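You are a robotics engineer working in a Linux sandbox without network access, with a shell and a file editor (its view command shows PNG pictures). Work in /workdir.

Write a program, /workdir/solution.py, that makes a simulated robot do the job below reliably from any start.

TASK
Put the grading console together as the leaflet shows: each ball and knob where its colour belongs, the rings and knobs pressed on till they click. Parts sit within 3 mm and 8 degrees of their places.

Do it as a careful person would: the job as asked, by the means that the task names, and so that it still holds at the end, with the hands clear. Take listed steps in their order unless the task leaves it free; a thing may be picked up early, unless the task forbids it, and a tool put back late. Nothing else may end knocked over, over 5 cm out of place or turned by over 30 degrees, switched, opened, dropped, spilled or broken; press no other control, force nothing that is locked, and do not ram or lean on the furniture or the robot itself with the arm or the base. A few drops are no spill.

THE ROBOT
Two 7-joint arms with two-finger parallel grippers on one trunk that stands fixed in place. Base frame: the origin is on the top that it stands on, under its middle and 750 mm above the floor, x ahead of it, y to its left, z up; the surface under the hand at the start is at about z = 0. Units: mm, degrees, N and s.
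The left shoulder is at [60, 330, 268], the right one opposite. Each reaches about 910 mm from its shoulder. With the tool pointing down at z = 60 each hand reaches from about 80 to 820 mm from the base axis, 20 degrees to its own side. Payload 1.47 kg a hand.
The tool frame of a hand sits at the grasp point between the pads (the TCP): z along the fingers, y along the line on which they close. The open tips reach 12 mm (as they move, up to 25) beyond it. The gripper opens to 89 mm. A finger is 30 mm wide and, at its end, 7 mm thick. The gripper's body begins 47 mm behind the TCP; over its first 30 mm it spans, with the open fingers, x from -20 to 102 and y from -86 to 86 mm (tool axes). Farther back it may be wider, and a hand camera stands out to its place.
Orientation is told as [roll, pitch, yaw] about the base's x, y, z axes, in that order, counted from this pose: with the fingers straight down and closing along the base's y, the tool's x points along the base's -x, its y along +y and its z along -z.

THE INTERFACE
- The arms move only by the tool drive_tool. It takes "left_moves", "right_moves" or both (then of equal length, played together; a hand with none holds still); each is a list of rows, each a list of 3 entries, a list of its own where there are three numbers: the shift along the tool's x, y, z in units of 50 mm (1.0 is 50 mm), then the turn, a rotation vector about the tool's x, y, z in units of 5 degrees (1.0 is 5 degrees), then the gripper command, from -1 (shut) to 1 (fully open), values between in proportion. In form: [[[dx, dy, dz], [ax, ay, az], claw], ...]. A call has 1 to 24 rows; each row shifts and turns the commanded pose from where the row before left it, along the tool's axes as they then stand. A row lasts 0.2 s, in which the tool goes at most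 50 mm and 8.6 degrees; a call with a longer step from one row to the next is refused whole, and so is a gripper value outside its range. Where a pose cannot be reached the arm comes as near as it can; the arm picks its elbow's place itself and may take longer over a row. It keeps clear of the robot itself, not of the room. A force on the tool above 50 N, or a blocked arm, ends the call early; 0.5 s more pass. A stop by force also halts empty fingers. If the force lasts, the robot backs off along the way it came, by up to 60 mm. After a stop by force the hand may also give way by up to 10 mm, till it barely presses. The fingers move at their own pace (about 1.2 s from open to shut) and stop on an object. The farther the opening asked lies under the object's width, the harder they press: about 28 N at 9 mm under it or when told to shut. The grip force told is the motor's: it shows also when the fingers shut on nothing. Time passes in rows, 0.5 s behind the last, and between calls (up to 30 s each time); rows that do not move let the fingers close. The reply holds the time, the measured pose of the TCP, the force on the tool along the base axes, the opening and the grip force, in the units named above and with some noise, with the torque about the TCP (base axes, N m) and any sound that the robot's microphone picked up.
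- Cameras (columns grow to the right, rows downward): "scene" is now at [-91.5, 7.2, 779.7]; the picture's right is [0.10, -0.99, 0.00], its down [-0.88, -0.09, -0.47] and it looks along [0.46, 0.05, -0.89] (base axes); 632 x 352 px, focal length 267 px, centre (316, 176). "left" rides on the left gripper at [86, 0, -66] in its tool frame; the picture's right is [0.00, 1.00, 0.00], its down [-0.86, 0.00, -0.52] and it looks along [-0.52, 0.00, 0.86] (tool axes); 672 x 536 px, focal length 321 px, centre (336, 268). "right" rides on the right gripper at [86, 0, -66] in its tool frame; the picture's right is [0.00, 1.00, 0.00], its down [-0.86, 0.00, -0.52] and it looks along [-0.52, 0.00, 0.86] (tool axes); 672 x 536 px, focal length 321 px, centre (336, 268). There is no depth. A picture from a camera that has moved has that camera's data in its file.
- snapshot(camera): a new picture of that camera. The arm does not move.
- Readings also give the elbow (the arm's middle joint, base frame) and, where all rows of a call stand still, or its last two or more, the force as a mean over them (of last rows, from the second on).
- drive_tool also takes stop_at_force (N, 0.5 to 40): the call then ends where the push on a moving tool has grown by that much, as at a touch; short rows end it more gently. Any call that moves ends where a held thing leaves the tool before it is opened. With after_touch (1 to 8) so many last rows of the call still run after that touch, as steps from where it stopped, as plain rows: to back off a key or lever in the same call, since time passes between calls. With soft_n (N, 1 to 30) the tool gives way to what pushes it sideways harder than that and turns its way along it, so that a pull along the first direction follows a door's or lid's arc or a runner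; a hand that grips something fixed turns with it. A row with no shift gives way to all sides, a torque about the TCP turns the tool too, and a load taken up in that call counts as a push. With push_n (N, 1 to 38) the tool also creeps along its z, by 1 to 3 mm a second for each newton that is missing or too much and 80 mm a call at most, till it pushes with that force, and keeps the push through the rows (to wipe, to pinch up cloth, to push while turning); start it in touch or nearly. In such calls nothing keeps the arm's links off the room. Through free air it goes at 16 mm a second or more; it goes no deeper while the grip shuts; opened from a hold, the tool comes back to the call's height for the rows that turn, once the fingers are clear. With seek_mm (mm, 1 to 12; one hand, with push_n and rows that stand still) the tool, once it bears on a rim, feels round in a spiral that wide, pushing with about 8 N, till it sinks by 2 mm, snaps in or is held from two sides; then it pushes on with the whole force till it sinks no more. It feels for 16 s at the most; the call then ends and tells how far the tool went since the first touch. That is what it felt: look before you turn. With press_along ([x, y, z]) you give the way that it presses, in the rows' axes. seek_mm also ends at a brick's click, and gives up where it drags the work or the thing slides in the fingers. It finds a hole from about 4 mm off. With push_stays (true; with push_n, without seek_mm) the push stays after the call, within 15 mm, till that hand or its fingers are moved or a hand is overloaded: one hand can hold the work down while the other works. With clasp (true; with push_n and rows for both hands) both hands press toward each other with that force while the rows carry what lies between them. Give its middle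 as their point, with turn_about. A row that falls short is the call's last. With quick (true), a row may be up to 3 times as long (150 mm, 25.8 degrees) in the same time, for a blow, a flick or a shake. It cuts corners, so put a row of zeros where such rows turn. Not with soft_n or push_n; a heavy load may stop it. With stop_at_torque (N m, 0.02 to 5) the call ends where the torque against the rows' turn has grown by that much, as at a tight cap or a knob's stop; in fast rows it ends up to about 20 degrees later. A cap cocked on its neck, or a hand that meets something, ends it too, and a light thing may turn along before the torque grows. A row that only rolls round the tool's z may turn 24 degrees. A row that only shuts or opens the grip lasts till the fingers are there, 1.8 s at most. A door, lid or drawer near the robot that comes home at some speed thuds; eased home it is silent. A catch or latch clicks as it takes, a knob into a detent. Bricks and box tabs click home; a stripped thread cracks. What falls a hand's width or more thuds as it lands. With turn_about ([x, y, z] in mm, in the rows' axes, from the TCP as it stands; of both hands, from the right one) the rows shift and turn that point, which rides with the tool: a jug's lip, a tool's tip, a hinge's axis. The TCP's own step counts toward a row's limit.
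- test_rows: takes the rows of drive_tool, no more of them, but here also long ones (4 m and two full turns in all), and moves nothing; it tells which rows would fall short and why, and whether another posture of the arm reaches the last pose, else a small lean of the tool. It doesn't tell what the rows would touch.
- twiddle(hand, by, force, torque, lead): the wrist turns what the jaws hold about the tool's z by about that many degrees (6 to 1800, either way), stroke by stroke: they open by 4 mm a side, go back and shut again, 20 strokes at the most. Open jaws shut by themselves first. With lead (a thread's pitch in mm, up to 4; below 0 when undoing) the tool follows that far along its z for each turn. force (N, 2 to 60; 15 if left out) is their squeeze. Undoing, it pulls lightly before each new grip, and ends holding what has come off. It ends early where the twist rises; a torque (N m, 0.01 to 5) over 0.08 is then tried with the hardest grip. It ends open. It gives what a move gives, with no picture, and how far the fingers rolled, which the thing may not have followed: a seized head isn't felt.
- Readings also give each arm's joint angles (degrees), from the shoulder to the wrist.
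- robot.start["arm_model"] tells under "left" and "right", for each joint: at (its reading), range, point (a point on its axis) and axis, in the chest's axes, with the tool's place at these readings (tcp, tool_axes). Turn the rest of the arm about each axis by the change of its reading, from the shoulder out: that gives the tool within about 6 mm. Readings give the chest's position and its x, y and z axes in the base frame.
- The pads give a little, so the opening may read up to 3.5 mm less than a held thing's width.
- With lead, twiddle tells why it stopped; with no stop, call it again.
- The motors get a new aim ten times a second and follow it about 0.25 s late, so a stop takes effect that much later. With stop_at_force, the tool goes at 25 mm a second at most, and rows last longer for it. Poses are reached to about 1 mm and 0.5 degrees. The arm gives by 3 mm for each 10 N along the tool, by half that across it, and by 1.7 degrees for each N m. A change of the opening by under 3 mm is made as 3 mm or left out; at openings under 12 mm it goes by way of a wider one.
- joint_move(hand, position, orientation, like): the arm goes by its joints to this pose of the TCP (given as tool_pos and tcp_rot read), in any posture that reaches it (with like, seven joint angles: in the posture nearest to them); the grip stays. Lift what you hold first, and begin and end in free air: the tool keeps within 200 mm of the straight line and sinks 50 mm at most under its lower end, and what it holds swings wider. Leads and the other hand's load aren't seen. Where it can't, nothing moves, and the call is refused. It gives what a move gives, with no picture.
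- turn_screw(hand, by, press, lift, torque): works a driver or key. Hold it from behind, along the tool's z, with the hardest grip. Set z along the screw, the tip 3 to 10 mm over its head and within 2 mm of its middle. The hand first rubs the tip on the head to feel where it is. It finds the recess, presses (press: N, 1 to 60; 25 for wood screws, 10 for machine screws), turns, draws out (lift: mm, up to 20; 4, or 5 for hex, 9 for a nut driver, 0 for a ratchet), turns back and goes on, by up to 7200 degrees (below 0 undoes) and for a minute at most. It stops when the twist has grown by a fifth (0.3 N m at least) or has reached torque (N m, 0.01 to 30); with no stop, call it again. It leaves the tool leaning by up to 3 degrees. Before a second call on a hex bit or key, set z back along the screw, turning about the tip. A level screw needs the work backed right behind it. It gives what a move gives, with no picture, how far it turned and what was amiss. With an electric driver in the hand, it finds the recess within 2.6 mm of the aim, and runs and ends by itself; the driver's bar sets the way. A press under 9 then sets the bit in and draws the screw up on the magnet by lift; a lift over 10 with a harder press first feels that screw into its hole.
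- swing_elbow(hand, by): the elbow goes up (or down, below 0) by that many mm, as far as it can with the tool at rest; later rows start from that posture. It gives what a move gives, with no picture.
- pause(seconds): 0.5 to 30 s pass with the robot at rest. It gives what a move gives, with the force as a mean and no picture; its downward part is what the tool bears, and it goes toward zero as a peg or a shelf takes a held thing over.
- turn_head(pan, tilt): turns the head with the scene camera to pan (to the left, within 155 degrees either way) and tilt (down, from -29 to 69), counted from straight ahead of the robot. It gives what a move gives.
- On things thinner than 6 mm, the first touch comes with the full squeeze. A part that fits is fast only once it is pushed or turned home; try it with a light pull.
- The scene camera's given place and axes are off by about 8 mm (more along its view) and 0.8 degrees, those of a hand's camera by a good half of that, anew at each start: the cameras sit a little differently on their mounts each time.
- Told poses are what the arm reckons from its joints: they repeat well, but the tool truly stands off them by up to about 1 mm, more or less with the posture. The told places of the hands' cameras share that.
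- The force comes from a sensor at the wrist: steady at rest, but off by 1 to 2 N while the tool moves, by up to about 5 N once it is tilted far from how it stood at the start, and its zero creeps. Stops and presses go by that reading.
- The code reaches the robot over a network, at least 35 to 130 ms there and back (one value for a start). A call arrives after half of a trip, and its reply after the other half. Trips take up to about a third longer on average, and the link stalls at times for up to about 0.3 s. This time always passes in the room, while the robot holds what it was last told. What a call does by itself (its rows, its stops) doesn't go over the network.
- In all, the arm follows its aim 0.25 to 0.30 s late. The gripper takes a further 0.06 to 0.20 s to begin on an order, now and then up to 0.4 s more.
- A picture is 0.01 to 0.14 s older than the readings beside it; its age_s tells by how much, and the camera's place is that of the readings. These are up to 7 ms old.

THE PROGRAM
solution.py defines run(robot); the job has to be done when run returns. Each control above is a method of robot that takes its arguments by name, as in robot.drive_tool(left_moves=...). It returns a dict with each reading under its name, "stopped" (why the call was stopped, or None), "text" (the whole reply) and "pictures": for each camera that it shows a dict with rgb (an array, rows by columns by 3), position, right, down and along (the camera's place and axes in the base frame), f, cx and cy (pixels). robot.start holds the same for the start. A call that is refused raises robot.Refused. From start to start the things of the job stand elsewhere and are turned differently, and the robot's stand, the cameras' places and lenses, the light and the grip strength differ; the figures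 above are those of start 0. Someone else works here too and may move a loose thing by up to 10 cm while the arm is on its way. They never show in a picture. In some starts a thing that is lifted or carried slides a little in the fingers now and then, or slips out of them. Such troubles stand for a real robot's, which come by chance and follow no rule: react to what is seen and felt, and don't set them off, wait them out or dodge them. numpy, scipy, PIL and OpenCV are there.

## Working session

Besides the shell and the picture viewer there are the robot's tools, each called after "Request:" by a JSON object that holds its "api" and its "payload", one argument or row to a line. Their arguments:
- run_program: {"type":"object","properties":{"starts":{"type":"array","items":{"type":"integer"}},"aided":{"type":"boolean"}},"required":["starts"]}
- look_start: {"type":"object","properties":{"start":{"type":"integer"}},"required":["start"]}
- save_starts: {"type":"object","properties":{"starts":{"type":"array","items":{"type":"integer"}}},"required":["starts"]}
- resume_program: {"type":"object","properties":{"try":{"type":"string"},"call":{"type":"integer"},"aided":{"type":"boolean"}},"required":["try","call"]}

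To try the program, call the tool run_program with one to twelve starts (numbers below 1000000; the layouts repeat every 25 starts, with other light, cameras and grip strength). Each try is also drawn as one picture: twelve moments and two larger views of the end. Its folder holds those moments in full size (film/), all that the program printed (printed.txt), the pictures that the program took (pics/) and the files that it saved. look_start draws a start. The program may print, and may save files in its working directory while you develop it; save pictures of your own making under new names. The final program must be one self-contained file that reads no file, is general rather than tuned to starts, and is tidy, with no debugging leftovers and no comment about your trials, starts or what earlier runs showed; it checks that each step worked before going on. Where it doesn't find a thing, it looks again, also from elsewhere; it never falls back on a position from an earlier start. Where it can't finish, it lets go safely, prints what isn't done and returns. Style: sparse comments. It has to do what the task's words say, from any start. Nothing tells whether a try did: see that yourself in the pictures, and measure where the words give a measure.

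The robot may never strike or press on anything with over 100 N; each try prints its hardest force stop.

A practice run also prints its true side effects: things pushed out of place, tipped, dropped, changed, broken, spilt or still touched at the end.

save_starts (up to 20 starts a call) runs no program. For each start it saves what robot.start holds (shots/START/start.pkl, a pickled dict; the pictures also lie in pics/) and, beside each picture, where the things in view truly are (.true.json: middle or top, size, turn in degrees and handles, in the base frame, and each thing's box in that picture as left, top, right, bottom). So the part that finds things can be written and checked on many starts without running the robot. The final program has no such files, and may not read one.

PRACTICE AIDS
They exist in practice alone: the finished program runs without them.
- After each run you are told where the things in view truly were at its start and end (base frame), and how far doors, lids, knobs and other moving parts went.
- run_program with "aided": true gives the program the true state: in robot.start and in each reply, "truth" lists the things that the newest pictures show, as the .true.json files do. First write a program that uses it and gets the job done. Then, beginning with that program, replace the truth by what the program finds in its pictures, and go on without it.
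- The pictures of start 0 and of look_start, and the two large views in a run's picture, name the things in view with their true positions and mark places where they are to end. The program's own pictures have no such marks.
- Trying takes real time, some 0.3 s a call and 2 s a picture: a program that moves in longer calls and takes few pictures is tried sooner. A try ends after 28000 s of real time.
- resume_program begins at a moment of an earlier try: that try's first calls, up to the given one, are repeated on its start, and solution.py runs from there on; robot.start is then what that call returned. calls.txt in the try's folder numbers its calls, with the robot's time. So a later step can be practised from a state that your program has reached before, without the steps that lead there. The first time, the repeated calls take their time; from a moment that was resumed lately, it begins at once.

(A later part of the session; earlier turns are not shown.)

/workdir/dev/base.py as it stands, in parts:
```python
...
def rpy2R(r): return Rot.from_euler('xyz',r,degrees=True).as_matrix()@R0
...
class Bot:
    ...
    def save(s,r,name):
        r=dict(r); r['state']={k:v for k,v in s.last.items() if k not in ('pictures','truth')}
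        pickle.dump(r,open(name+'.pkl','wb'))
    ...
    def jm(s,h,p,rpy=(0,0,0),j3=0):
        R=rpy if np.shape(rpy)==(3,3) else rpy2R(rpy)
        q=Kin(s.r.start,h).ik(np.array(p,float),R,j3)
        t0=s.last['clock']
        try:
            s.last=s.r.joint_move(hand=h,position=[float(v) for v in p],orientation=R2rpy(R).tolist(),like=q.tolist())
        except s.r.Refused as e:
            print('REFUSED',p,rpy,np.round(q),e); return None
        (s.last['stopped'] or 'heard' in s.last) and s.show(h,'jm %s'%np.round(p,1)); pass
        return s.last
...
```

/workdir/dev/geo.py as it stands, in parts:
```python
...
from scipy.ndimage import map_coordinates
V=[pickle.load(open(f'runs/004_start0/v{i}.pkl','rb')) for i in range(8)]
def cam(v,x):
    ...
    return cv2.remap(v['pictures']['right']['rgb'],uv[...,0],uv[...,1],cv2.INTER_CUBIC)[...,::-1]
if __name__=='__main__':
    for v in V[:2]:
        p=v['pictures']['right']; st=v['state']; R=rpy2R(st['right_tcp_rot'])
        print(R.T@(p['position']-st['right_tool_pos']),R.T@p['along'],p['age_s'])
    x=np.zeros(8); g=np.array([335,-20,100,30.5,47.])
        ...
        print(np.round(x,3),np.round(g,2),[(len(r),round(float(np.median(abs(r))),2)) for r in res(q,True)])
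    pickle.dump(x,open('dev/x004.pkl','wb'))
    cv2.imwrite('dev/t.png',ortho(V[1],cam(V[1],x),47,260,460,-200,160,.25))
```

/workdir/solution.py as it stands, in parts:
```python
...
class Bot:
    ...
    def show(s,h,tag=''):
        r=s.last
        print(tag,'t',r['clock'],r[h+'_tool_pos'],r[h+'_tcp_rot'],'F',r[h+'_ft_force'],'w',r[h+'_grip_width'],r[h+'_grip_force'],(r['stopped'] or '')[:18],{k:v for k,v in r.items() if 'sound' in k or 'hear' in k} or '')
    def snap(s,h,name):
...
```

View /workdir/dev/t1.png

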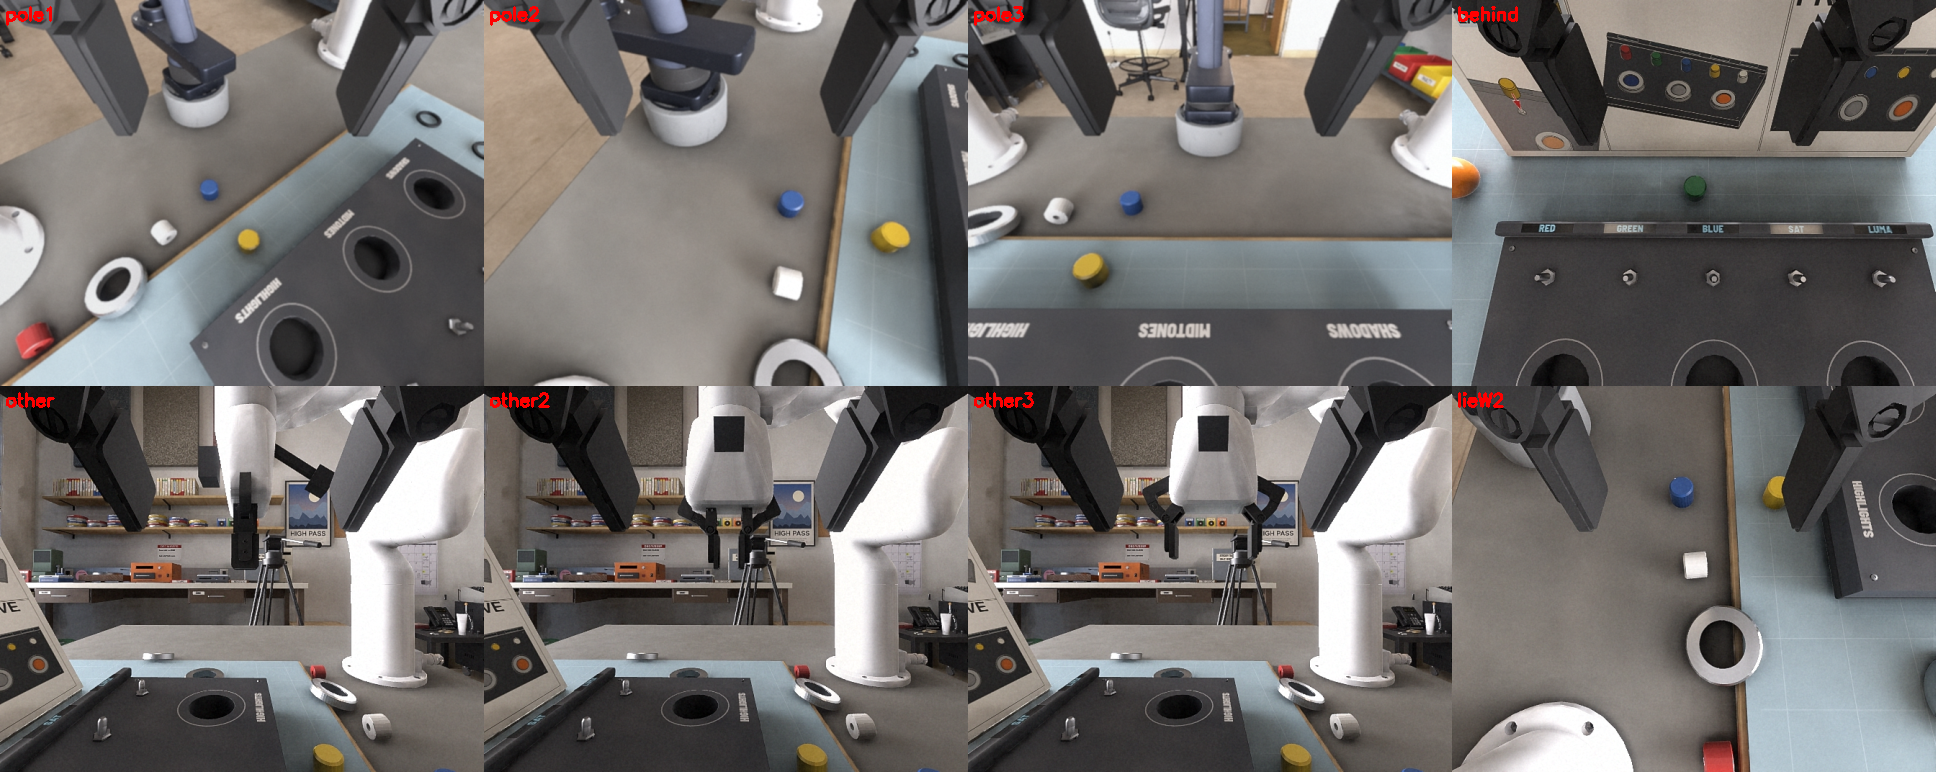

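View /workdir/dev/t.png

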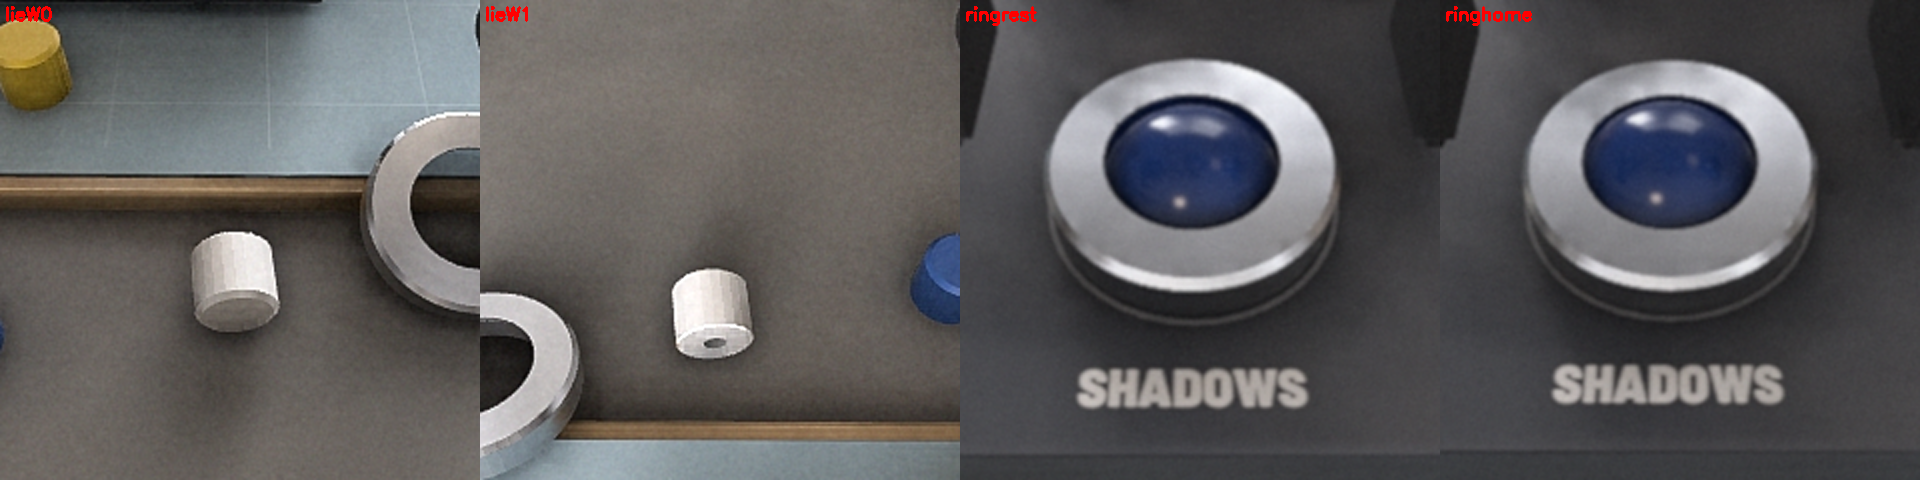

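```bash
cd /workdir; cat > dev/meas.py <<'E'
import sys; sys.path.insert(0,'dev')
from base import *
def load(n):
    r=pickle.load(open(f'runs/006_start2/{n}.pkl','rb')); p=list(r['pictures'].values())[0]; return r,p
def proj(p,P):
    q=(P-p['position'])@np.array([p['right'],p['down'],p['along']]).T
    return q[...,:2]/q[...,2:]*p['f']+[335.5,267.5]
def plane(p,o,a,b,ra,rb,s=.33,g=20):
    A,B=np.meshgrid(np.arange(*ra,s),np.arange(rb[1],rb[0],-s))
    uv=proj(p,o+A[...,None]*a+B[...,None]*b).astype(np.float32)
    im=cv2.remap(p['rgb'],uv[...,0],uv[...,1],cv2.INTER_CUBIC)[...,::-1].copy()
    im=(255*(im/255)**.6).astype(np.uint8)
    for t in range(-200,300,g):
        x=int((t-ra[0])/s); y=int((rb[1]-t)/s)
        cv2.line(im,(x,0),(x,2000),(0,200,0),1); cv2.putText(im,str(t),(x+2,12),0,.4,(0,0,255),1)
        cv2.line(im,(0,y),(2000,y),(0,200,0),1); cv2.putText(im,str(t),(2,y-2),0,.4,(0,0,255),1)
    return im
ims=[]
for n,ax,ra in [('other',0,(-70,120)),('other2',1,(-95,95)),('other3',1,(-95,95))]:
    r,p=load(n); st=r['state']; R=rpy2R(st['right_tcp_rot'])
    ims.append(plane(p,np.array(st['right_tool_pos']),R[:,ax],-R[:,2],ra,(-40,200),.36))
top=np.hstack(ims)
r,p=load('pole2'); a=plane(p,np.zeros(3),np.array([1.,0,0]),np.array([0,0,1.]),(-100,90),(-30,210),.36)
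r,p=load('pole3'); b=plane(p,np.array([0.,0,0]),np.array([0,1.,0]),np.array([0,0,1.]),(-95,95),(-30,210),.36)
r,p=load('pole1'); c=plane(p,np.zeros(3),np.array([1.,0,0]),np.array([0,0,1.]),(-100,90),(-30,210),.36)
cv2.imwrite('dev/t.png',np.vstack([top,np.hstack([a,b,c])]))
E
python3 dev/meas.py
```

```text
(no output)
```

View /workdir/dev/t.png

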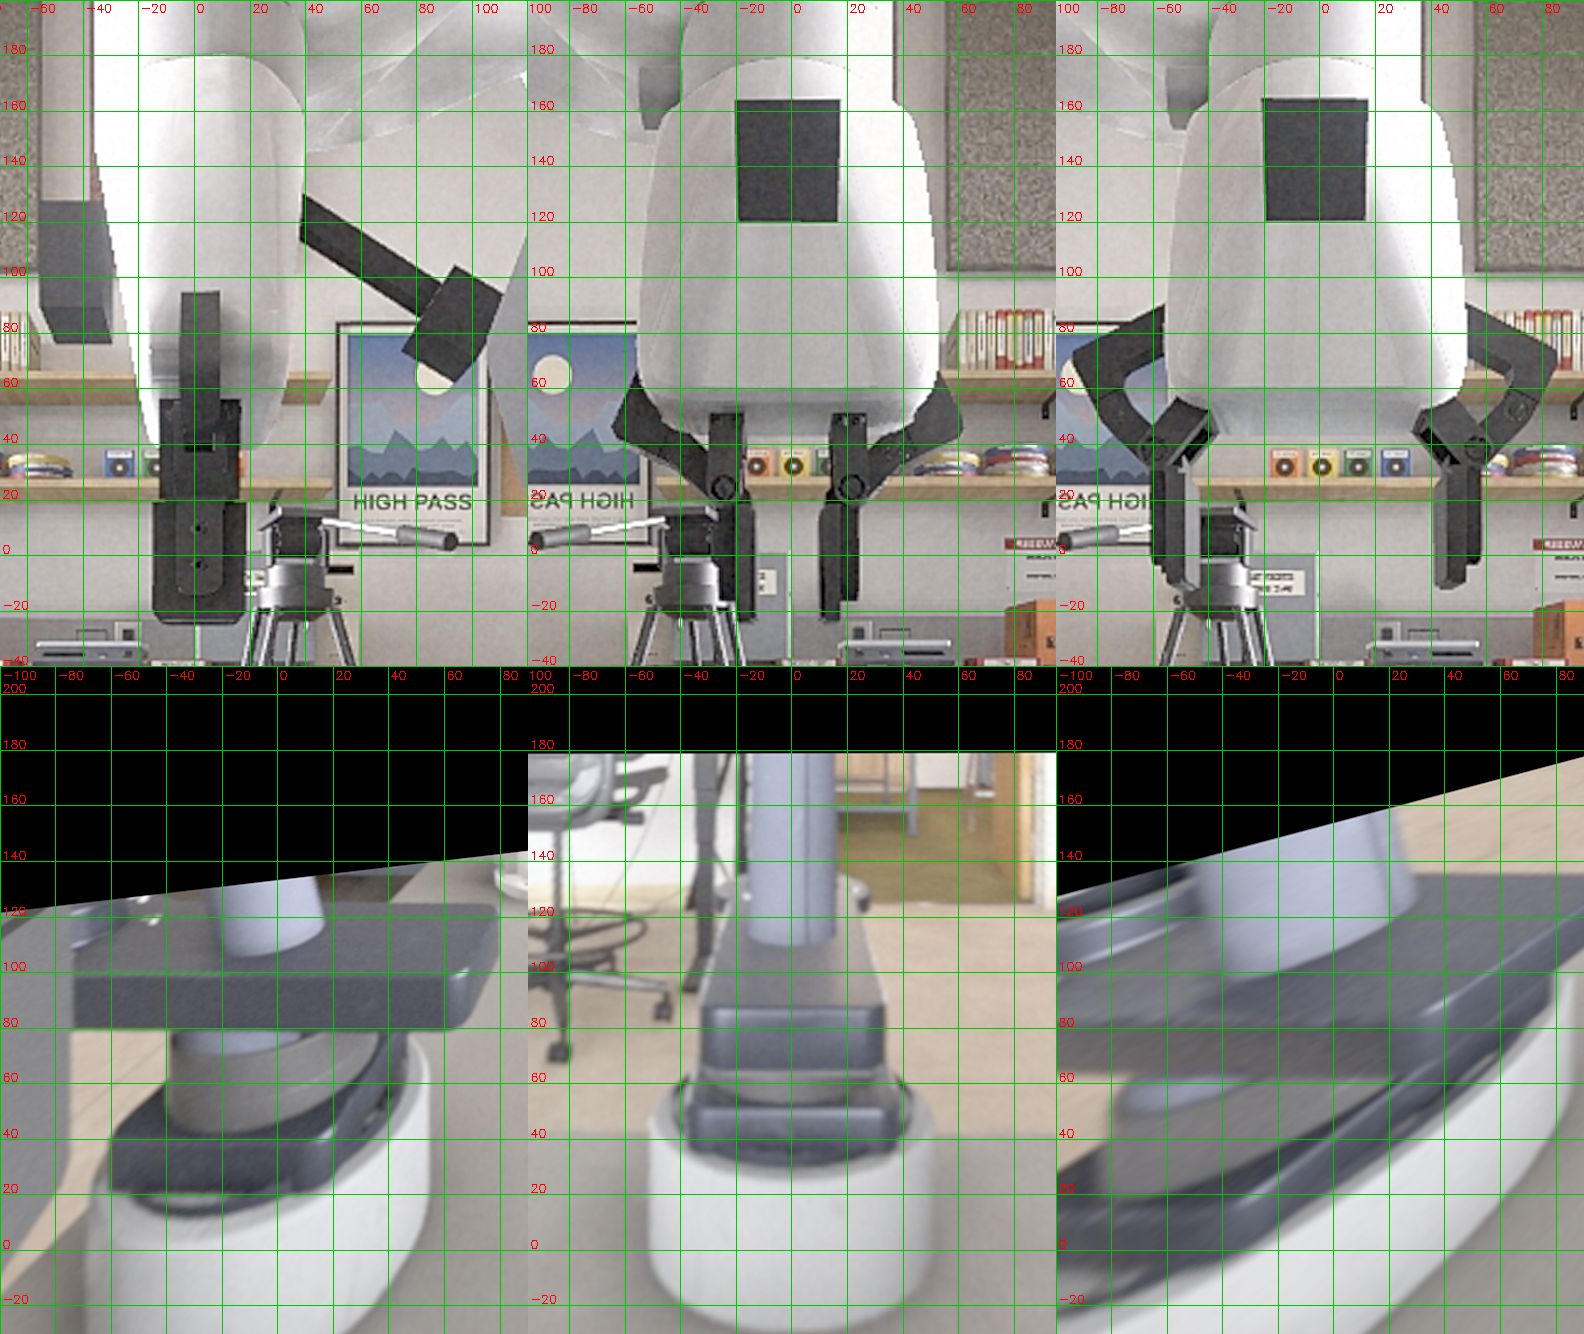

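```bash
mkdir -p /workdir/src; cd /workdir; cat > src/a_geometry.py <<'E'
"""Puts the grading console together in the leaflet's order: balls, rings, knobs.

Lengths are in mm and angles in degrees. The console's frame lies on the table
under its middle, with x toward the leaflet and y to the left.
"""
from dataclasses import dataclass, field, replace
from functools import lru_cache
from itertools import product

import cv2
import numpy as np
from scipy.optimize import least_squares, linear_sum_assignment
from scipy.spatial.transform import Rotation

UP = np.array([0.0, 0.0, 1.0])
TOOL_DOWN = np.diag([-1.0, 1.0, -1.0])
FULL_OPEN = 89.0

BOARD_TOP, PLATE_TOP, SHAFT_TOP = 11.0, 47.0, 61.0
SOCKETS = [(-30.0, y) for y in (108.0, 0.0, -108.0)]
SHAFTS = [(43.0, y) for y in (128.0, 64.0, 0.0, -64.0, -128.0)]
BALL_RESTS = [(x, 255.0) for x in (-85.0, 0.0, 85.0)]
BOARD = np.array([[-165, -340, -50], [355, 340, BOARD_TOP]])
BODY = np.array([[-85, -170, 0], [85, 170, PLATE_TOP]])
DISPLAY = np.array([[73, -170, 0], [85, 170, 61]])
LEAFLET_FOOT, LEAFLET_BACK, LEAFLET_SIDE, LEAFLET_TOP = 159.5, 353.0, 210.0, 276.0
LEAFLET_UP = np.array([0.4515, 0.0, 0.8923])
MAST_BLOCK = np.array([[-70, -26, 92], [62, 26, 116]])
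MAST_POSTS = [(0, 0, 51, 50), (0, 0, 42, 95), (0, 0, 19, 800)]

HUES = {'red': 0, 'orange': 25, 'yellow': 48, 'green': 135, 'blue': 220}


@dataclass(frozen=True)
class Kind:
    name: str
    radius: float
    height: float
    colours: tuple
    seated: float
    chamfer: float = 0.0
    bore: float = 0.0


BALL = Kind('ball', 20.0, 40.0, ('grey', 'blue', 'orange'), 45.0)
RING = Kind('ring', 29.5, 11.0, ('silver',), 52.5, 1.5, 18.0)
KNOB = Kind('knob', 11.0, 19.0, ('white', 'red', 'green', 'blue', 'yellow'), 59.5, 1.5)


@dataclass(eq=False)
class Part:
    kind: Kind
    centre: np.ndarray
    axis: np.ndarray = field(default_factory=UP.copy)
    colour: str = ''
    score: float = 0.0
    distance: float = np.inf
    way_known: bool = False

    @property
    def lying(self):
        return abs(self.axis[2]) < 0.5

    @property
    def upright(self):
        return self.axis[2] >= 0.5

    @property
    def top(self):
        c = abs(self.axis[2])
        return self.centre[2] + c * self.kind.height / 2 + np.sqrt(max(0, 1 - c * c)) * self.kind.radius

    @property
    def spread(self):
        return np.hypot(self.kind.radius, self.kind.height / 2) if self.lying else self.kind.radius


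class Setback(Exception):
    """A step did not work out and has to be tried afresh."""


def norm(v):
    return np.linalg.norm(v, axis=-1)


def unit(v):
    return v / np.maximum(norm(v), 1e-9)[..., None]


def wrap(angle):
    return (angle + 180) % 360 - 180


def turn(rotvec):
    return Rotation.from_rotvec(rotvec, degrees=True).as_matrix()


def turn_between(a, b):
    """The rotation vector, in a's axes, that takes the axes a to the axes b."""
    return Rotation.from_matrix(a.T @ b).as_rotvec(degrees=True)


def tipping(a, b):
    """The shortest rotation that takes the direction a to b."""
    normal = np.cross(a, b)
    return turn(unit(normal) * np.degrees(np.arctan2(norm(normal), a @ b)))


def heading(v):
    return np.degrees(np.arctan2(v[1], v[0]))


def level(angle):
    a = np.radians(angle)
    return np.stack([np.cos(a), np.sin(a), np.zeros_like(a)], -1)


def tool_axes(yaw, lean=0.0, roll=0.0):
    """The tool pointing down; a positive lean lifts the side with the camera."""
    return Rotation.from_euler('xyz', [roll, lean, yaw], degrees=True).as_matrix() @ TOOL_DOWN


class Frame:
    def __init__(self, x, y, yaw):
        self.origin, self.yaw = np.array([x, y, 0.0]), yaw
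        self.axes = turn(yaw * UP)

    def to_base(self, points):
        return np.asarray(points, float) @ self.axes.T + self.origin

    def to_local(self, points):
        return (points - self.origin) @ self.axes


def tip_reach(width):
    """How far the finger tips stand beyond the TCP at this opening."""
    return np.sqrt(55.0 ** 2 - ((width - 19.3) / 2) ** 2) - 29.75


def gripper_boxes(width):
    """The fingers and the palm as (low corner, high corner) in the tool's frame."""
    half, tip = width / 2, tip_reach(width)
    knuckle = np.array([half + 12, tip - 48])
    elbow = np.array([50 + 0.34 * width, -41 - 0.32 * width])
    finger = [((-15, half, tip - 44), (15, half + 7, tip)),
              ((-9, half + 7, tip - 44), (9, half + 14, tip - 8)),
              ((-14, half, tip - 68), (14, half + 18, tip - 42))]
    for y, z in np.linspace(knuckle, elbow, 5)[1:]:
        finger.append(((-8, y - 7, z - 20), (8, y + 7, z + 7)))
    mirrored = [((a[0], -b[1], a[2]), (b[0], -a[1], b[2])) for a, b in finger]
    return np.array(finger + mirrored + [((-22, -54, -68), (22, 54, -47))], float)


@lru_cache(maxsize=None)
def gripper_points(width):
    """Points on the whole hand with its camera, in the tool's frame."""
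    rear = [((-30, -54, -125), (30, 54, -68)), ((-40, -50, -180), (40, 50, -125)),
            ((-55, -20, -128), (-30, 20, -78)), ((74, -20, -104), (112, 20, -60))]
    points = []
    for low, high in np.concatenate([gripper_boxes(width), rear]):
        step = 7.5 if high[2] > -10 else 25.0
        counts = np.ceil((high - low) / step).astype(int) + 1
        grid = np.array(list(product(*map(np.linspace, low, high, counts))))
        points.append(grid[(np.isclose(grid, low) | np.isclose(grid, high)).sum(1) >= 2])
    return np.concatenate(points)


def box_gap(points, box):
    d = np.maximum(box[0] - points, points - box[1])
    return norm(np.maximum(d, 0)) + np.minimum(d.max(-1), 0)


def post_gap(points, posts):
    """Distance to the nearest of some upright cylinders (x, y, radius, top)."""
    posts = np.asarray(posts, float)
    side = np.hypot(points[..., :1] - posts[:, 0], points[..., 1:2] - posts[:, 1]) - posts[:, 2]
    over = points[..., 2:] - posts[:, 3]
    return (np.hypot(np.maximum(side, 0), np.maximum(over, 0)) + np.minimum(np.maximum(side, over), 0)).min(-1)


class Bench:
    """What stands on the table: the kit, the robot's own feet and the parts."""

    def __init__(self, shoulders):
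        self.frame = None
        self.parts = []
        self.posts = MAST_POSTS + [(x, y, r, z) for x, y, _ in shoulders for r, z in ((66, 14), (48, 330))]

    def floor(self, points):
        local = self.frame.to_local(points)[..., :2]
        height = np.zeros(local.shape[:-1])
        for box in (BOARD, BODY):
            height[((local >= box[0, :2]) & (local <= box[1, :2])).all(-1)] = box[1, 2]
        return height

    def relief(self, points):
        """The height of whatever a ring could rest on."""
        height, local = self.floor(points), self.frame.to_local(points)
        for rest in BALL_RESTS:
            height[abs(norm(local[:, :2] - rest) - 17) < 3] = BOARD_TOP + 4
        for shaft in SHAFTS:
            height[norm(local[:, :2] - shaft) < 4] = SHAFT_TOP
        height[box_gap(local * [1, 1, 0] + UP, DISPLAY) < 0] = DISPLAY[1, 2]
        for part in self.parts:
            if part.kind is BALL and part.centre[2] > PLATE_TOP - 6:
                inside = BALL.radius ** 2 - norm(points[:, :2] - part.centre[:2]) ** 2
                height = np.where(inside > 0, part.centre[2] + np.sqrt(abs(inside)), height)
        return height

    def floor_gap(self, points):
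        local, wider = self.frame.to_local(points), np.array([[-1, -1, 0], [1, 1, 0]])
        return np.minimum.reduce([points[..., 2], box_gap(local, BOARD + wider), box_gap(local, BODY + wider),
                                  post_gap(local, [(x, y, 21, BOARD_TOP + 4) for x, y in BALL_RESTS])])

    def wall_gap(self, points):
        """Distance to the fixed things that stand up from the table and the board."""
        gap = np.minimum(post_gap(points, self.posts), box_gap(points, MAST_BLOCK))
        if self.frame is None:
            return gap
        local = self.frame.to_local(points)
        x, y, z = np.moveaxis(local, -1, 0)
        face = (LEAFLET_FOOT - x) * LEAFLET_UP[2] + (z - BOARD_TOP) * LEAFLET_UP[0]
        leaflet = np.maximum.reduce([face, x - LEAFLET_BACK, abs(y) - LEAFLET_SIDE, z - LEAFLET_TOP])
        return np.minimum.reduce([gap, leaflet, box_gap(local, DISPLAY), box_gap(local, BODY - [0 * UP, 7 * UP])])

    def gap(self, points, skip=None):
        """Distance to all that the hand must not touch, the floors apart."""
        gap = self.wall_gap(points)
        if self.frame is None:
            return gap
        posts = [(*self.frame.to_base([*s, 0])[:2], 3.5, SHAFT_TOP) for s in SHAFTS]
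        if skip is not None:
            posts = [p for p in posts if norm(p[:2] - skip[:2]) > 4]
        posts += [(*p.centre[:2], p.spread, p.top) for p in self.parts
                  if skip is None or norm(p.centre[:2] - skip[:2]) > 4]
        return np.minimum(gap, post_gap(points, posts))

    def hides(self, points, eye):
        steps = np.array([7, 12, 18, 26, 36, 50, 70, 95, 125, 165, 220, 290])
        rays = eye - points
        along = np.minimum(steps, norm(rays)[:, None] - 30)
        return (self.wall_gap(points[:, None] + unit(rays)[:, None] * along[..., None]) < 0).any(1)

    def resting_ring(self, xy):
        """The ring at this spot, tilted so that its middle lies lowest."""
        under = np.concatenate([r * level(np.arange(0, 360, 7.5)) for r in (19, 22.5, 26, 29)])
        height = self.relief(np.array([*xy, 0]) + under)
        slopes = np.concatenate([np.tan(np.radians(t)) * level(np.arange(0, 360, 10)) for t in range(0, 27)])
        middle = (height - slopes @ under.T).max(1)
        best = np.argmin(middle + 0.5 * norm(slopes))
        axis = unit(UP - slopes[best])
        return Part(RING, np.array([*xy, middle[best] + RING.height / 2 / axis[2]]), axis)
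E
cat > src/b_vision.py <<'E'
class View:
    """One picture, with its camera's pose corrected by the mount's error."""

    def __init__(self, picture, mount=np.zeros(6), white=np.ones(3)):
        self.rgb = np.asarray(picture['rgb'], np.float32)
        u, _, vt = np.linalg.svd(np.array([picture['right'], picture['down'], picture['along']], float).T)
        self.told = np.array(picture['position'], float), u @ vt
        self.f, self.middle = picture['f'], np.array([picture['cx'], picture['cy']]) - 0.5
        self.white = white
        self.remount(mount)
        self.free = np.zeros(self.rgb.shape[:2], np.float32)
        self.free[3:-3, 3:-3] = 1
        self.smooth = cv2.GaussianBlur(self.rgb, (0, 0), 0.8)
        self.tensor = gradient_tensor(self.smooth)
        self.grain = 1.0 + 2.0 * np.sqrt(np.median(self.tensor[..., 0] + self.tensor[..., 2]))

    def remount(self, mount):
        position, axes = self.told
        self.eye, self.axes = position + axes @ mount[:3], axes @ turn(mount[3:])

    def mask_gripper(self, position, axes, width, margin):
        cover = np.zeros(self.free.shape, np.uint8)
        for box in gripper_boxes(width):
            corners = self.project(np.array(list(product(*box.T))) @ axes.T + position)
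            cv2.fillConvexPoly(cover, cv2.convexHull(np.round(corners).astype(np.int32)), 1)
        self.free[cv2.dilate(cover, np.ones((2 * margin + 1,) * 2, np.uint8)) > 0] = 0

    def project(self, points):
        q = (points - self.eye) @ self.axes
        return q[..., :2] / np.maximum(q[..., 2:], 1.0) * self.f + self.middle

    def on_plane(self, uv, z):
        ray = np.concatenate([(uv - self.middle) / self.f, np.ones_like(uv[..., :1])], -1) @ self.axes.T
        return self.eye + ray * (z - self.eye[2]) / ray[..., 2:]

    def sees(self, points):
        return sample(self.free, self.project(points)) > 0.5

    def colour(self, points):
        """The median colour at these points, the light's cast taken out."""
        seen = points[self.sees(points)]
        return np.median(sample(self.smooth, self.project(seen)), 0) / self.white if len(seen) else np.ones(3)

    def from_above(self, middle, z, half, step):
        span = np.arange(-half, half, step)
        points = np.stack(np.meshgrid(middle[0] + span, middle[1] + span, [z], indexing='ij'), -1)[:, :, 0]
        uv = self.project(points)
        return points, sample(self.smooth, uv), sample(self.free, uv)


def sample(image, uv, mode=cv2.INTER_LINEAR):
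    uv = np.clip(uv, -50, 2000).astype(np.float32)
    if uv.ndim == 2:
        return cv2.remap(image, uv[None], None, mode)[0]
    return cv2.remap(image, uv, None, mode)


def gradient_tensor(image):
    gx, gy = (cv2.Scharr(image, cv2.CV_32F, i, 1 - i, scale=1 / 32) for i in (1, 0))
    return np.dstack([np.einsum('ijk,ijk->ij', a, b) for a, b in ((gx, gx), (gx, gy), (gy, gy))])


def colour_name(rgb, names):
    """The first name is the one for no colour."""
    hue, saturation, _ = cv2.cvtColor(np.float32([[rgb / max(rgb.max(), 1e-6)]]), cv2.COLOR_RGB2HSV)[0, 0]
    if saturation < 0.36:
        return names[0]
    name = min(names[1:], key=lambda n: abs(wrap(hue - HUES[n])), default=None)
    return name if name and abs(wrap(hue - HUES[name])) < 35 else None


def circle(axis, count):
    """Radial directions round an axis, and their tangents."""
    a = unit(np.cross(axis, [1.0, 0, 0] if abs(axis[0]) < 0.8 else [0, 1.0, 0]))
    b = np.cross(axis, a)
    angle = np.linspace(0, 2 * np.pi, count, endpoint=False)[:, None]
    return np.cos(angle) * a + np.sin(angle) * b, np.cos(angle) * b - np.sin(angle) * a


def outline(part, eye):
    """The part's visible edges as points, tangents and weights."""
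    kind, centre, axis = part.kind, part.centre, part.axis
    sight = eye - centre
    if kind is BALL:
        radial, tangent = circle(unit(sight), 48)
        sine = kind.radius / norm(sight)
        return centre + kind.radius * (sine * unit(sight) + np.sqrt(1 - sine ** 2) * radial), tangent, np.ones(48)
    radial, tangent = circle(axis, 48 if kind is RING else 32)
    r, h, c = kind.radius, kind.height / 2, kind.chamfer
    rims = [(r, -h, -axis, radial, 0.4), (r, h - c, radial, radial + axis, 0.15),
            (r - c, h, radial + axis, axis, 0.4)]
    if kind.bore:
        rims.append((kind.bore, h, axis, axis, 1.0))
    pieces = []
    for radius, height, below, above, crease in rims:
        points = centre + radius * radial + height * axis
        faces = sum((((eye - points) * normal).sum(1) > 0).astype(int) for normal in (below, above))
        pieces.append((points[faces > 0], tangent[faces > 0], np.where(faces == 1, 1.0, crease)[faces > 0]))
    across = sight - (sight @ axis) * axis
    if norm(across) > 1.2 * r:
        sine = r / norm(across)
        count = int(kind.height / 2.2 * norm(across) / norm(sight))
        heights = np.linspace(-h, h - c, count + 2)[1:-1, None]
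        for side in (-1, 1):
            out = sine * unit(across) + side * np.sqrt(1 - sine ** 2) * np.cross(axis, unit(across))
            pieces.append((centre + r * out + heights * axis, np.tile(axis, (count, 1)), np.ones(count)))
    return [np.concatenate(column) for column in zip(*pieces)]


class Edges:
    """The picture's edges (or bright lines) across a model's points."""
    STEP = 0.5

    def __init__(self, view, points, tangents, reach, lines=False):
        self.uv = view.project(points)
        along = unit(view.project(points + 0.2 * tangents) - self.uv)
        self.normal = along[:, ::-1] * [1, -1]
        q = (points - view.eye) @ view.axes
        pull = np.c_[self.normal, -(self.normal * q[:, :2]).sum(1) / q[:, 2]] * view.f / q[:, 2:]
        self.pull = pull @ view.axes.T
        self.span = np.arange(-np.ceil(reach), np.ceil(reach) + 0.1, self.STEP)
        track = self.uv[:, None] + self.span[:, None] * self.normal[:, None]
        if lines:
            grey = sample(view.smooth, track, cv2.INTER_CUBIC).mean(2)
            sides = np.pad(grey, ((0, 0), (6, 6)), 'edge')
            strength = grey
            contrast = np.maximum(grey - np.maximum(sides[:, :-12], sides[:, 12:]), 0)
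            quality = contrast ** 2 / (contrast ** 2 + (3 * view.grain) ** 2)
        else:
            xx, xy, yy = np.moveaxis(sample(view.tensor, track, cv2.INTER_CUBIC), 2, 0)
            nx, ny = self.normal.T[..., None]
            total = np.maximum(xx + yy, 1e-6)
            across = np.clip(nx * nx * xx + 2 * nx * ny * xy + ny * ny * yy, 1e-6, total)
            strength = np.sqrt(across)
            quality = np.maximum(5 * across - 4 * total, 0) / (total + view.grain ** 2)
            quality *= np.sqrt(strength / cv2.dilate(strength, np.ones((1, 13), np.uint8)))
        before, here, after = strength[:, :-2], strength[:, 1:-1], strength[:, 2:]
        quality = quality[:, 1:-1] * ((here > before) & (here >= after))
        offset = self.span[1:-1] + self.STEP * 0.5 * (after - before) / np.maximum(2 * here - before - after, 1e-6)
        best = np.argsort(-quality, 1)[:, :3 + int(reach / 4)]
        self.quality = np.take_along_axis(quality, best, 1)
        self.offset = np.take_along_axis(np.clip(offset, -99, 99), best, 1)

    def nearest(self, shift, blur):
        """For each point, moved across by shift, the best edge's offset and how well it fits."""
        fit = self.quality * np.exp(-0.5 * ((self.offset - shift[:, None]) / blur) ** 2)
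        rows, best = np.arange(len(fit)), fit.argmax(1)
        return self.offset[rows, best], fit[rows, best]

    def search(self, slopes, weights, ranges):
        """The best step on a grid; slopes are pixels across for each unit of each freedom."""
        ranges = np.asarray(ranges, float)
        counts = np.ceil(ranges * np.sqrt((slopes ** 2).mean(0)) / 0.8)
        coarse = max(1.0, (np.prod(2 * counts + 1) / 4000) ** (1 / max(1, np.count_nonzero(counts))))
        grid = np.stack(np.meshgrid(*[np.linspace(-r, r, 2 * int(np.ceil(n / coarse)) + 1)
                                      for r, n in zip(ranges, counts)]), -1).reshape(-1, len(ranges))
        apart = (self.span[:, None] - self.offset[:, None]) / coarse
        table = (self.quality[:, None] * np.exp(-0.5 * apart ** 2)).max(2) * weights[:, None]
        cells = np.clip(np.rint((grid @ slopes.T - self.span[0]) / self.STEP), 0, len(self.span) - 1).astype(int)
        votes = table[np.arange(len(table)), cells].sum(1)
        return grid[np.argmax(votes * (1 - 0.02 * ((grid / np.maximum(ranges, 1e-6)) ** 2).sum(1)))]

    def polish(self, slopes, weights, step, stiffness, pulled_to):
        for blur in (1.6, 1.2, 0.9, 0.8):
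            offset, fit = self.nearest(slopes @ step, blur)
            weighted = slopes.T * (weights * fit)
            step = np.linalg.solve(weighted @ slopes + np.diag(stiffness), weighted @ offset + stiffness * pulled_to)
        return step, weights @ self.nearest(slopes @ step, 0.9)[1] / weights.sum()


def freedom(shift=None, about=None, reach=0.0, sway=10.0):
    """One way that a part may move in a fit: searched within reach, held back beyond about sway."""
    return np.r_[np.zeros(3) if shift is None else shift, np.zeros(3) if about is None else about, reach, sway]


def fit_part(view, part, freedoms, bench=None):
    """Moves the part till its outline lies on the picture's edges, and scores the match."""
    freedoms = np.array(freedoms)
    shifts, abouts, ranges = freedoms[:, :3], freedoms[:, 3:6], freedoms[:, 6]
    stiffness, gone = 1 / freedoms[:, 7] ** 2, np.zeros(len(freedoms))
    for first in (True, False):
        points, tangents, weights = outline(part, view.eye)
        seen = view.sees(points)
        if bench and not first:
            seen &= ~bench.hides(points + 2 * UP, view.eye)
        share = weights[seen].sum() / weights.sum()
        if share < 0.4:
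            return replace(part, score=0.0)
        points, tangents, weights = points[seen], tangents[seen], weights[seen]
        distance = norm(part.centre - view.eye)
        scale = view.f / max((part.centre - view.eye) @ view.axes[:, 2], 30)
        edges = Edges(view, points, tangents, 4 + first * 1.4 * scale * (ranges * norm(shifts)).max())
        slopes = edges.pull @ shifts.T + np.cross(points - part.centre, edges.pull) @ np.radians(abouts.T)
        step = edges.search(slopes, weights, ranges) if first else np.zeros(len(freedoms))
        step, score = edges.polish(slopes, weights, step, stiffness, -gone)
        gone += step
        part = replace(part, centre=part.centre + step @ shifts, axis=turn(step @ abouts) @ part.axis,
                       score=score * min(1.0, 0.45 + 0.65 * share), distance=distance)
        if score < 0.25:
            break
    return part


def slide(reach):
    return [freedom(shift=level(a), reach=reach) for a in (0.0, 90.0)]


def fit_resting(view, part, reach, bench):
    """Fits a part that lies on something, so that its height is known."""
    freedoms = slide(reach)
    if part.lying:
        freedoms.append(freedom(about=UP, reach=15, sway=30))
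    if part.kind is RING and part.axis[2] < 0.999:
        freedoms += [freedom(about=level(a), sway=1.5) for a in (0.0, 90.0)] + [freedom(shift=UP, sway=0.7)]
    return fit_part(view, part, freedoms, bench)


def name_colour(view, part):
    if part.kind is RING:
        spots = part.centre + 5.5 * part.axis + 23 * circle(part.axis, 24)[0]
    else:
        sight = unit(view.eye - part.centre)
        shares = (0.2, 0.4, 0.55) if part.kind is BALL else (0.25, 0.5, 0.7)
        spots = part.centre + np.concatenate([s * part.kind.radius * circle(sight, 12)[0] for s in shares])
    return colour_name(view.colour(spots), part.kind.colours)


def bore_contrast(view, part):
    """How plainly the knob's end that faces the camera shows a hole (0: not at all)."""
    out = part.axis * np.sign((view.eye - part.centre) @ part.axis)
    face, radial = part.centre + out * KNOB.height / 2, circle(out, 12)[0]
    grey = view.smooth.max(2)
    contrast = 0.0
    for middle in face + np.r_[[np.zeros(3)], 0.8 * radial[::2]]:
        hole = sample(grey, view.project(middle + 1.4 * radial)).mean()
        rim = sample(grey, view.project(middle + 5.8 * radial))
        contrast = max(contrast, (np.percentile(rim, 25) - hole) / (np.median(rim) + 10))
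    return contrast


@lru_cache(maxsize=None)
def circle_kernels(radius, blur):
    y, x = np.mgrid[-int(radius + 3 * blur):int(radius + 3 * blur) + 1, -int(radius + 3 * blur):int(radius + 3 * blur) + 1]
    band = np.exp(-0.5 * ((np.hypot(x, y) - radius) / blur) ** 2)
    twice = 2 * np.arctan2(y, x)
    return [np.float32(band * f(twice) / band.sum()) for f in (np.cos, np.sin)]


def round_spots(view, middle, z, radii, half):
    """Where round outlines with these radii may lie at this height."""
    points, image, free = view.from_above(middle, z, half, 1.0)
    xx, xy, yy = np.moveaxis(gradient_tensor(image), 2, 0)
    damp = cv2.erode(free, np.ones((3, 3), np.uint8)) / (xx + yy + (1.5 * view.grain) ** 2)
    fields = np.float32((xx - yy) * damp), np.float32(2 * xy * damp)
    answer = sum(cv2.filter2D(f, -1, k, borderType=cv2.BORDER_CONSTANT)
                 for radius in radii for f, k in zip(fields, circle_kernels(radius, 1.8))) / len(radii)
    peaks = (answer == cv2.dilate(answer, np.ones((11, 11), np.uint8))) & (answer > 0.14) & (free > 0.5)
    return points[peaks][np.argsort(-answer[peaks])]


def guesses(view, bench, kind, spot):
    """The ways a part could lie so that it shows at this spot."""
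    uv = view.project(spot)
    for floor in (0.0, BOARD_TOP, PLATE_TOP):
        if abs(floor - spot[2]) > 30 + 10 * (floor < PLATE_TOP):
            continue
        if kind is RING:
            top = view.on_plane(uv, floor + kind.height)
            for _ in range(2):
                ring = bench.resting_ring(top[:2])
                top = view.on_plane(uv, ring.centre[2] + kind.height / 2)
            yield bench.resting_ring((top - ring.axis * kind.height / 2)[:2])
            if bench.floor(top) == floor and ring.axis[2] < 0.999:
                yield Part(RING, view.on_plane(uv, floor + kind.height) - UP * kind.height / 2)
            continue
        centre = view.on_plane(uv, floor + (kind.radius if kind is BALL else 14))
        if floor not in bench.floor(centre + 6 * level(np.arange(0, 360, 90))):
            continue
        yield Part(kind, np.array([*centre[:2], floor + kind.height / 2]))
        if kind is KNOB:
            for yaw in range(0, 180, 30):
                yield Part(kind, view.on_plane(uv, floor + kind.radius), level(float(yaw)))


def plausible(bench, part):
    local = bench.frame.to_local(part.centre)
    if bench.wall_gap(part.centre) < 0.6 * min(part.kind.radius, part.kind.height / 2):
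        return False
    if part.kind is RING:
        return True
    floor = part.centre[2] - (part.kind.radius if part.lying else part.kind.height / 2)
    floors = bench.floor(part.centre + (2 if floor > 5 else 8) * level(np.arange(0, 360, 45)))
    on_floor = (abs(floors - floor) < 2).any() if floor > 5 else (floors == 0).all()
    return on_floor and not (part.kind is BALL and norm(local[:2] - SOCKETS).min() < 16)


def find_parts(view, bench, half=330):
    """All the loose parts that this picture shows."""
    ahead = view.on_plane(view.middle - [0, 60], 0.0)
    half = min(half, int(1.1 * view.eye[2]))
    found = []
    for (kind, radii, height), floor in product(
            ((RING, (RING.bore, 28.5), 11), (BALL, (21.0,), 20), (KNOB, (11.0,), 16)), (6.0, PLATE_TOP)):
        spots = round_spots(view, ahead, floor + height, radii, half)
        if len(spots):
            near_console = box_gap(bench.frame.to_local(spots) * [1, 1, 0] + UP, BODY)
            keep = near_console < 8 if floor == PLATE_TOP else near_console > 0
            spots = spots[keep & ~bench.hides(spots + 8 * UP, view.eye)]
        for spot in spots[:12]:
            if any(p.score > 0.7 and norm(p.centre - view.on_plane(view.project(spot), p.centre[2])) < p.spread
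                   and p.kind is not KNOB for p in found):
                continue
            fits = [fit_resting(view, g, 5.0, bench) for g in guesses(view, bench, kind, spot)]
            fits = [p for p in fits if p.score > 0.3 and plausible(bench, p)]
            if fits:
                best = max(fits, key=lambda p: p.score - 0.04 * p.lying)
                best.colour = name_colour(view, best)
                if best.colour:
                    found.append(best)
    return found


def console_lines(frame):
    """The circles printed round the sockets."""
    radial, tangent = circle(UP, 48)
    points = np.concatenate([frame.to_base([*s, PLATE_TOP]) + 30.0 * radial for s in SOCKETS])
    return points, np.tile(tangent, (len(SOCKETS), 1))


def fit_console(view, frame, reach):
    """The console's frame as this picture has it, and how well it matches."""
    for first in (True, False):
        points, tangents = console_lines(frame)
        seen = view.sees(points)
        if seen.sum() < 40:
            return frame, 0.0
        points, tangents = points[seen], tangents[seen]
        scale = view.f / ((points - view.eye) @ view.axes[:, 2]).min()
        edges = Edges(view, points, tangents, 6 + first * 1.6 * scale * reach, lines=True)
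        slopes = np.c_[edges.pull[:, :2], np.radians(np.cross(points - frame.origin, edges.pull)[:, 2]),
                       edges.pull[:, 2]]
        weights = np.ones(len(points))
        step = edges.search(slopes, weights, [reach, reach, reach / 4, reach / 4]) if first else step * [0, 0, 0, 1]
        step, score = edges.polish(slopes, weights, step, np.full(4, 0.01), np.zeros(4))
        frame = Frame(*(frame.origin[:2] + step[:2]), frame.yaw + step[2])
    return frame, score
E
cat > dev/build.py <<'E'
import glob,sys
src='\n\n'.join(open(f).read() for f in sorted(glob.glob('/workdir/src/[a-z]_*.py')))
open('/workdir/dev/core.py','w').write(src)
if len(sys.argv)>1:
    extra=''.join('\n\n'+open(f).read() for f in sys.argv[1:] if f!='clean')
    open('/workdir/solution.py','w').write(src+extra)
E
python3 dev/build.py
cat > dev/t1.py <<'E'
import sys,pickle,time; sys.path.insert(0,'dev')
import core; from core import *
def load(d,n,mount=np.zeros(6)):
    r=pickle.load(open(f'runs/{d}/{n}.pkl','rb')); h=list(r['pictures'])[0]; st=r['state']
    v=View(r['pictures'][h],mount); v.tool=np.array(st[h+'_tool_pos']),tool_axes(*st[h+'_tcp_rot'][::-1]); v.w=st[h+'_grip_width']
    v.mask_gripper(*v.tool,v.w,1)
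    return v
def draw(v,parts,sc=2):
    im=cv2.resize((v.rgb*(0.6+0.4*v.free[...,None])).astype(np.uint8)[...,::-1],None,fx=sc,fy=sc,interpolation=cv2.INTER_CUBIC)
    for p in parts:
        for q,w in zip(*outline(p,v.eye)[::2]):
            cv2.circle(im,tuple(np.round(((v.project(q)+.5)*sc-.5)).astype(int).tolist()),1,(0,255,0) if w==1 else (255,0,255),-1)
        u=(v.project(p.centre)*sc).astype(int)
        cv2.putText(im,f'{p.colour} {p.kind.name} {p.score:.2f}',(int(u[0])+15,int(u[1])-15),0,.5,(0,0,255),1)
    return im
if __name__=='__main__':
    m=pickle.load(open('dev/x004.pkl','rb'))[:6]
    b=Bench([(60,330,268),(60,-330,268)]); b.frame=Frame(360,-20.7,0)
    for i in range(8):
        v=load('004_start0',f'v{i}',m); t=time.time(); f,s=fit_console(v,Frame(370,-30,3),20); t1=time.time()
        ps=find_parts(v,b)
        print(i,np.round(f.origin,2),round(f.yaw,2),round(s,2),round(v.grain,1),round(t1-t,2),round(time.time()-t1,2))
        for p in ps: print('    ',p.colour,p.kind.name,np.round(p.centre,1),np.round(p.axis,2),round(p.score,2))
        if i==3: a=draw(v,ps,1.4)
        if i==5: c=draw(v,ps,1.4)
    cv2.imwrite('dev/t.png',np.hstack([a,c]))
E
python3 dev/t1.py
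```

```text
0 [360.54 -20.24   0.  ] -0.07 0.96 2.7 0.58 3.11
     silver ring [328.6 -20.4  52.5] [0. 0. 1.] 0.42
     silver ring [330.6  82.   52.5] [0. 0. 1.] 0.4
     silver ring [ 330.3 -122.2   52.5] [0. 0. 1.] 0.41
     grey ball [ 334.5 -113.1   67. ] [0. 0. 1.] 0.45
     grey ball [328.7  69.8  67. ] [0. 0. 1.] 0.4
     white knob [331.3  76.5  58. ] [-0.09  1.    0.  ] 0.3
1 [360.27 -20.44   0.  ] 0.04 0.97 3.2 0.19 3.16
     silver ring [ 333.1 -123.7   52.5] [0. 0. 1.] 0.49
     silver ring [332.5 -20.2  52.5] [0. 0. 1.] 0.52
     silver ring [333.   83.1  52.5] [0. 0. 1.] 0.49
     grey ball [240.6 183.9  31. ] [0. 0. 1.] 0.33
     grey ball [ 339.5 -112.9   67. ] [0. 0. 1.] 0.52
     grey ball [339.4  73.2  67. ] [0. 0. 1.] 0.49
     red knob [ 345.4 -239.1   22. ] [-0.95  0.31  0.  ] 0.36
     blue knob [ 246.5 -207.7   20.5] [0. 0. 1.] 0.73
     red knob [ 343.5 -249.1   20.5] [0. 0. 1.] 0.75
     white knob [239.9 196.9  22. ] [0.99 0.15 0.  ] 0.4
     white knob [337.6  79.1  58. ] [-0.68  0.74  0.  ] 0.33
2 [360.31 -20.36   0.  ] 0.0 0.8 3.2 0.04 3.17
     silver ring [330.4 -22.3  52.5] [0. 0. 1.] 0.46
     silver ring [ 330.1 -127.    52.5] [0. 0. 1.] 0.35
     grey ball [325.1  67.5  67. ] [0. 0. 1.] 0.55
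     yellow knob [184.5   8.2   9.5] [0. 0. 1.] 0.55
     white knob [238.4 206.8  22. ] [0.61 0.79 0.  ] 0.43
     white knob [294.4 195.8  22. ] [ 1.   -0.05  0.  ] 0.34
     white knob [315.   78.3  58. ] [-0.97  0.23  0.  ] 0.36
     white knob [324.9  75.7  58. ] [-0.71  0.71  0.  ] 0.38
3 [360.   -21.11   0.  ] 0.04 0.95 3.2 0.04 3.66
     silver ring [331.4  78.2  52.5] [0. 0. 1.] 0.51
     silver ring [331.2 -26.1  52.5] [0. 0. 1.] 0.43
     silver ring [ 330.8 -127.9   52.5] [0. 0. 1.] 0.39
     grey ball [236.  188.9  31. ] [0. 0. 1.] 0.58
     grey ball [335.8  66.9  67. ] [0. 0. 1.] 0.39
     yellow knob [183.9   7.7   9.5] [0. 0. 1.] 0.56
     white knob [ 224.7 -132.9   20.5] [0. 0. 1.] 0.62
     white knob [236.4 207.7  22. ] [0.59 0.8  0.  ] 0.36
     white knob [ 227. -133.   22.] [0.97 0.23 0.  ] 0.41
     white knob [438.7 198.3  22. ] [ 1.   -0.03  0.  ] 0.3
     white knob [332.4 -31.2  58. ] [-0.15  0.99  0.  ] 0.34
4 [359.79 -20.73   0.  ] -0.03 0.97 3.1 0.04 3.15
     silver ring [330.9 -22.4  52.5] [0. 0. 1.] 0.51
     silver ring [ 330.3 -123.4   52.5] [0. 0. 1.] 0.48
     grey ball [ 429.  -287.3   31. ] [0. 0. 1.] 0.32
     white knob [ 223.4 -132.9   20.5] [0. 0. 1.] 0.63
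     blue knob [ 245.4 -208.2   20.5] [0. 0. 1.] 0.85
     blue knob [ 249.1 -200.    22. ] [-0.84  0.55  0.  ] 0.31
     white knob [ 225.3 -131.1   22. ] [0.73 0.69 0.  ] 0.52
     white knob [ 331.8 -108.3   58. ] [0.1  0.99 0.  ] 0.33
5 [360.26 -20.71   0.  ] 0.06 0.57 3.0 0.04 2.35
     silver ring [ 424.3 -303.1   16.5] [0. 0. 1.] 0.31
     silver ring [ 424.3 -303.1   16.5] [0. 0. 1.] 0.31
     silver ring [ 326.3 -126.8   52.5] [0. 0. 1.] 0.34
     silver ring [325.8 -29.5  52.5] [0. 0. 1.] 0.32
     grey ball [325.3 -41.2  67. ] [0. 0. 1.] 0.35
     red knob [ 343.  -249.2   20.5] [0. 0. 1.] 0.77
     red knob [ 341.9 -244.    22. ] [0.88 0.47 0.  ] 0.34
     white knob [ 286.7 -171.5   58. ] [1. 0. 0.] 0.35
6 [360.01 -20.73   0.  ] -0.0 0.88 3.0 0.03 2.96
     silver ring [346.  239.7  16.5] [0. 0. 1.] 0.31
     silver ring [326.3  86.   52.5] [0. 0. 1.] 0.35
     silver ring [327.2 -11.2  52.5] [0. 0. 1.] 0.33
     grey ball [325.4   0.9  67. ] [0. 0. 1.] 0.31
     white knob [419.2 231.3  20.5] [0. 0. 1.] 0.35
     white knob [348.8 240.7  22. ] [-0.43  0.9   0.  ] 0.38
     green knob [439.6 259.6  22. ] [-0.76  0.65  0.  ] 0.44
     white knob [286.6 131.1  58. ] [ 1. -0.  0.] 0.36
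7 [360.13 -21.22   0.  ] -0.0 0.88 3.0 0.06 2.16
     silver ring [ 320.9 -118.7   52.5] [0. 0. 1.] 0.41
     silver ring [320.5 -20.6  52.5] [0. 0. 1.] 0.4
     silver ring [320.3  76.3  52.5] [0. 0. 1.] 0.46
     grey ball [311.4 -23.7  67. ] [0. 0. 1.] 0.39
     grey ball [311.7 -16.5  67. ] [0. 0. 1.] 0.38
     white knob [ 493.1 -122.7   22. ] [-0.  1.  0.] 0.36
     white knob [326.2  75.6  58. ] [0.38 0.92 0.  ] 0.34
     white knob [ 326.2 -116.3   58. ] [-0.35  0.94  0.  ] 0.32
```

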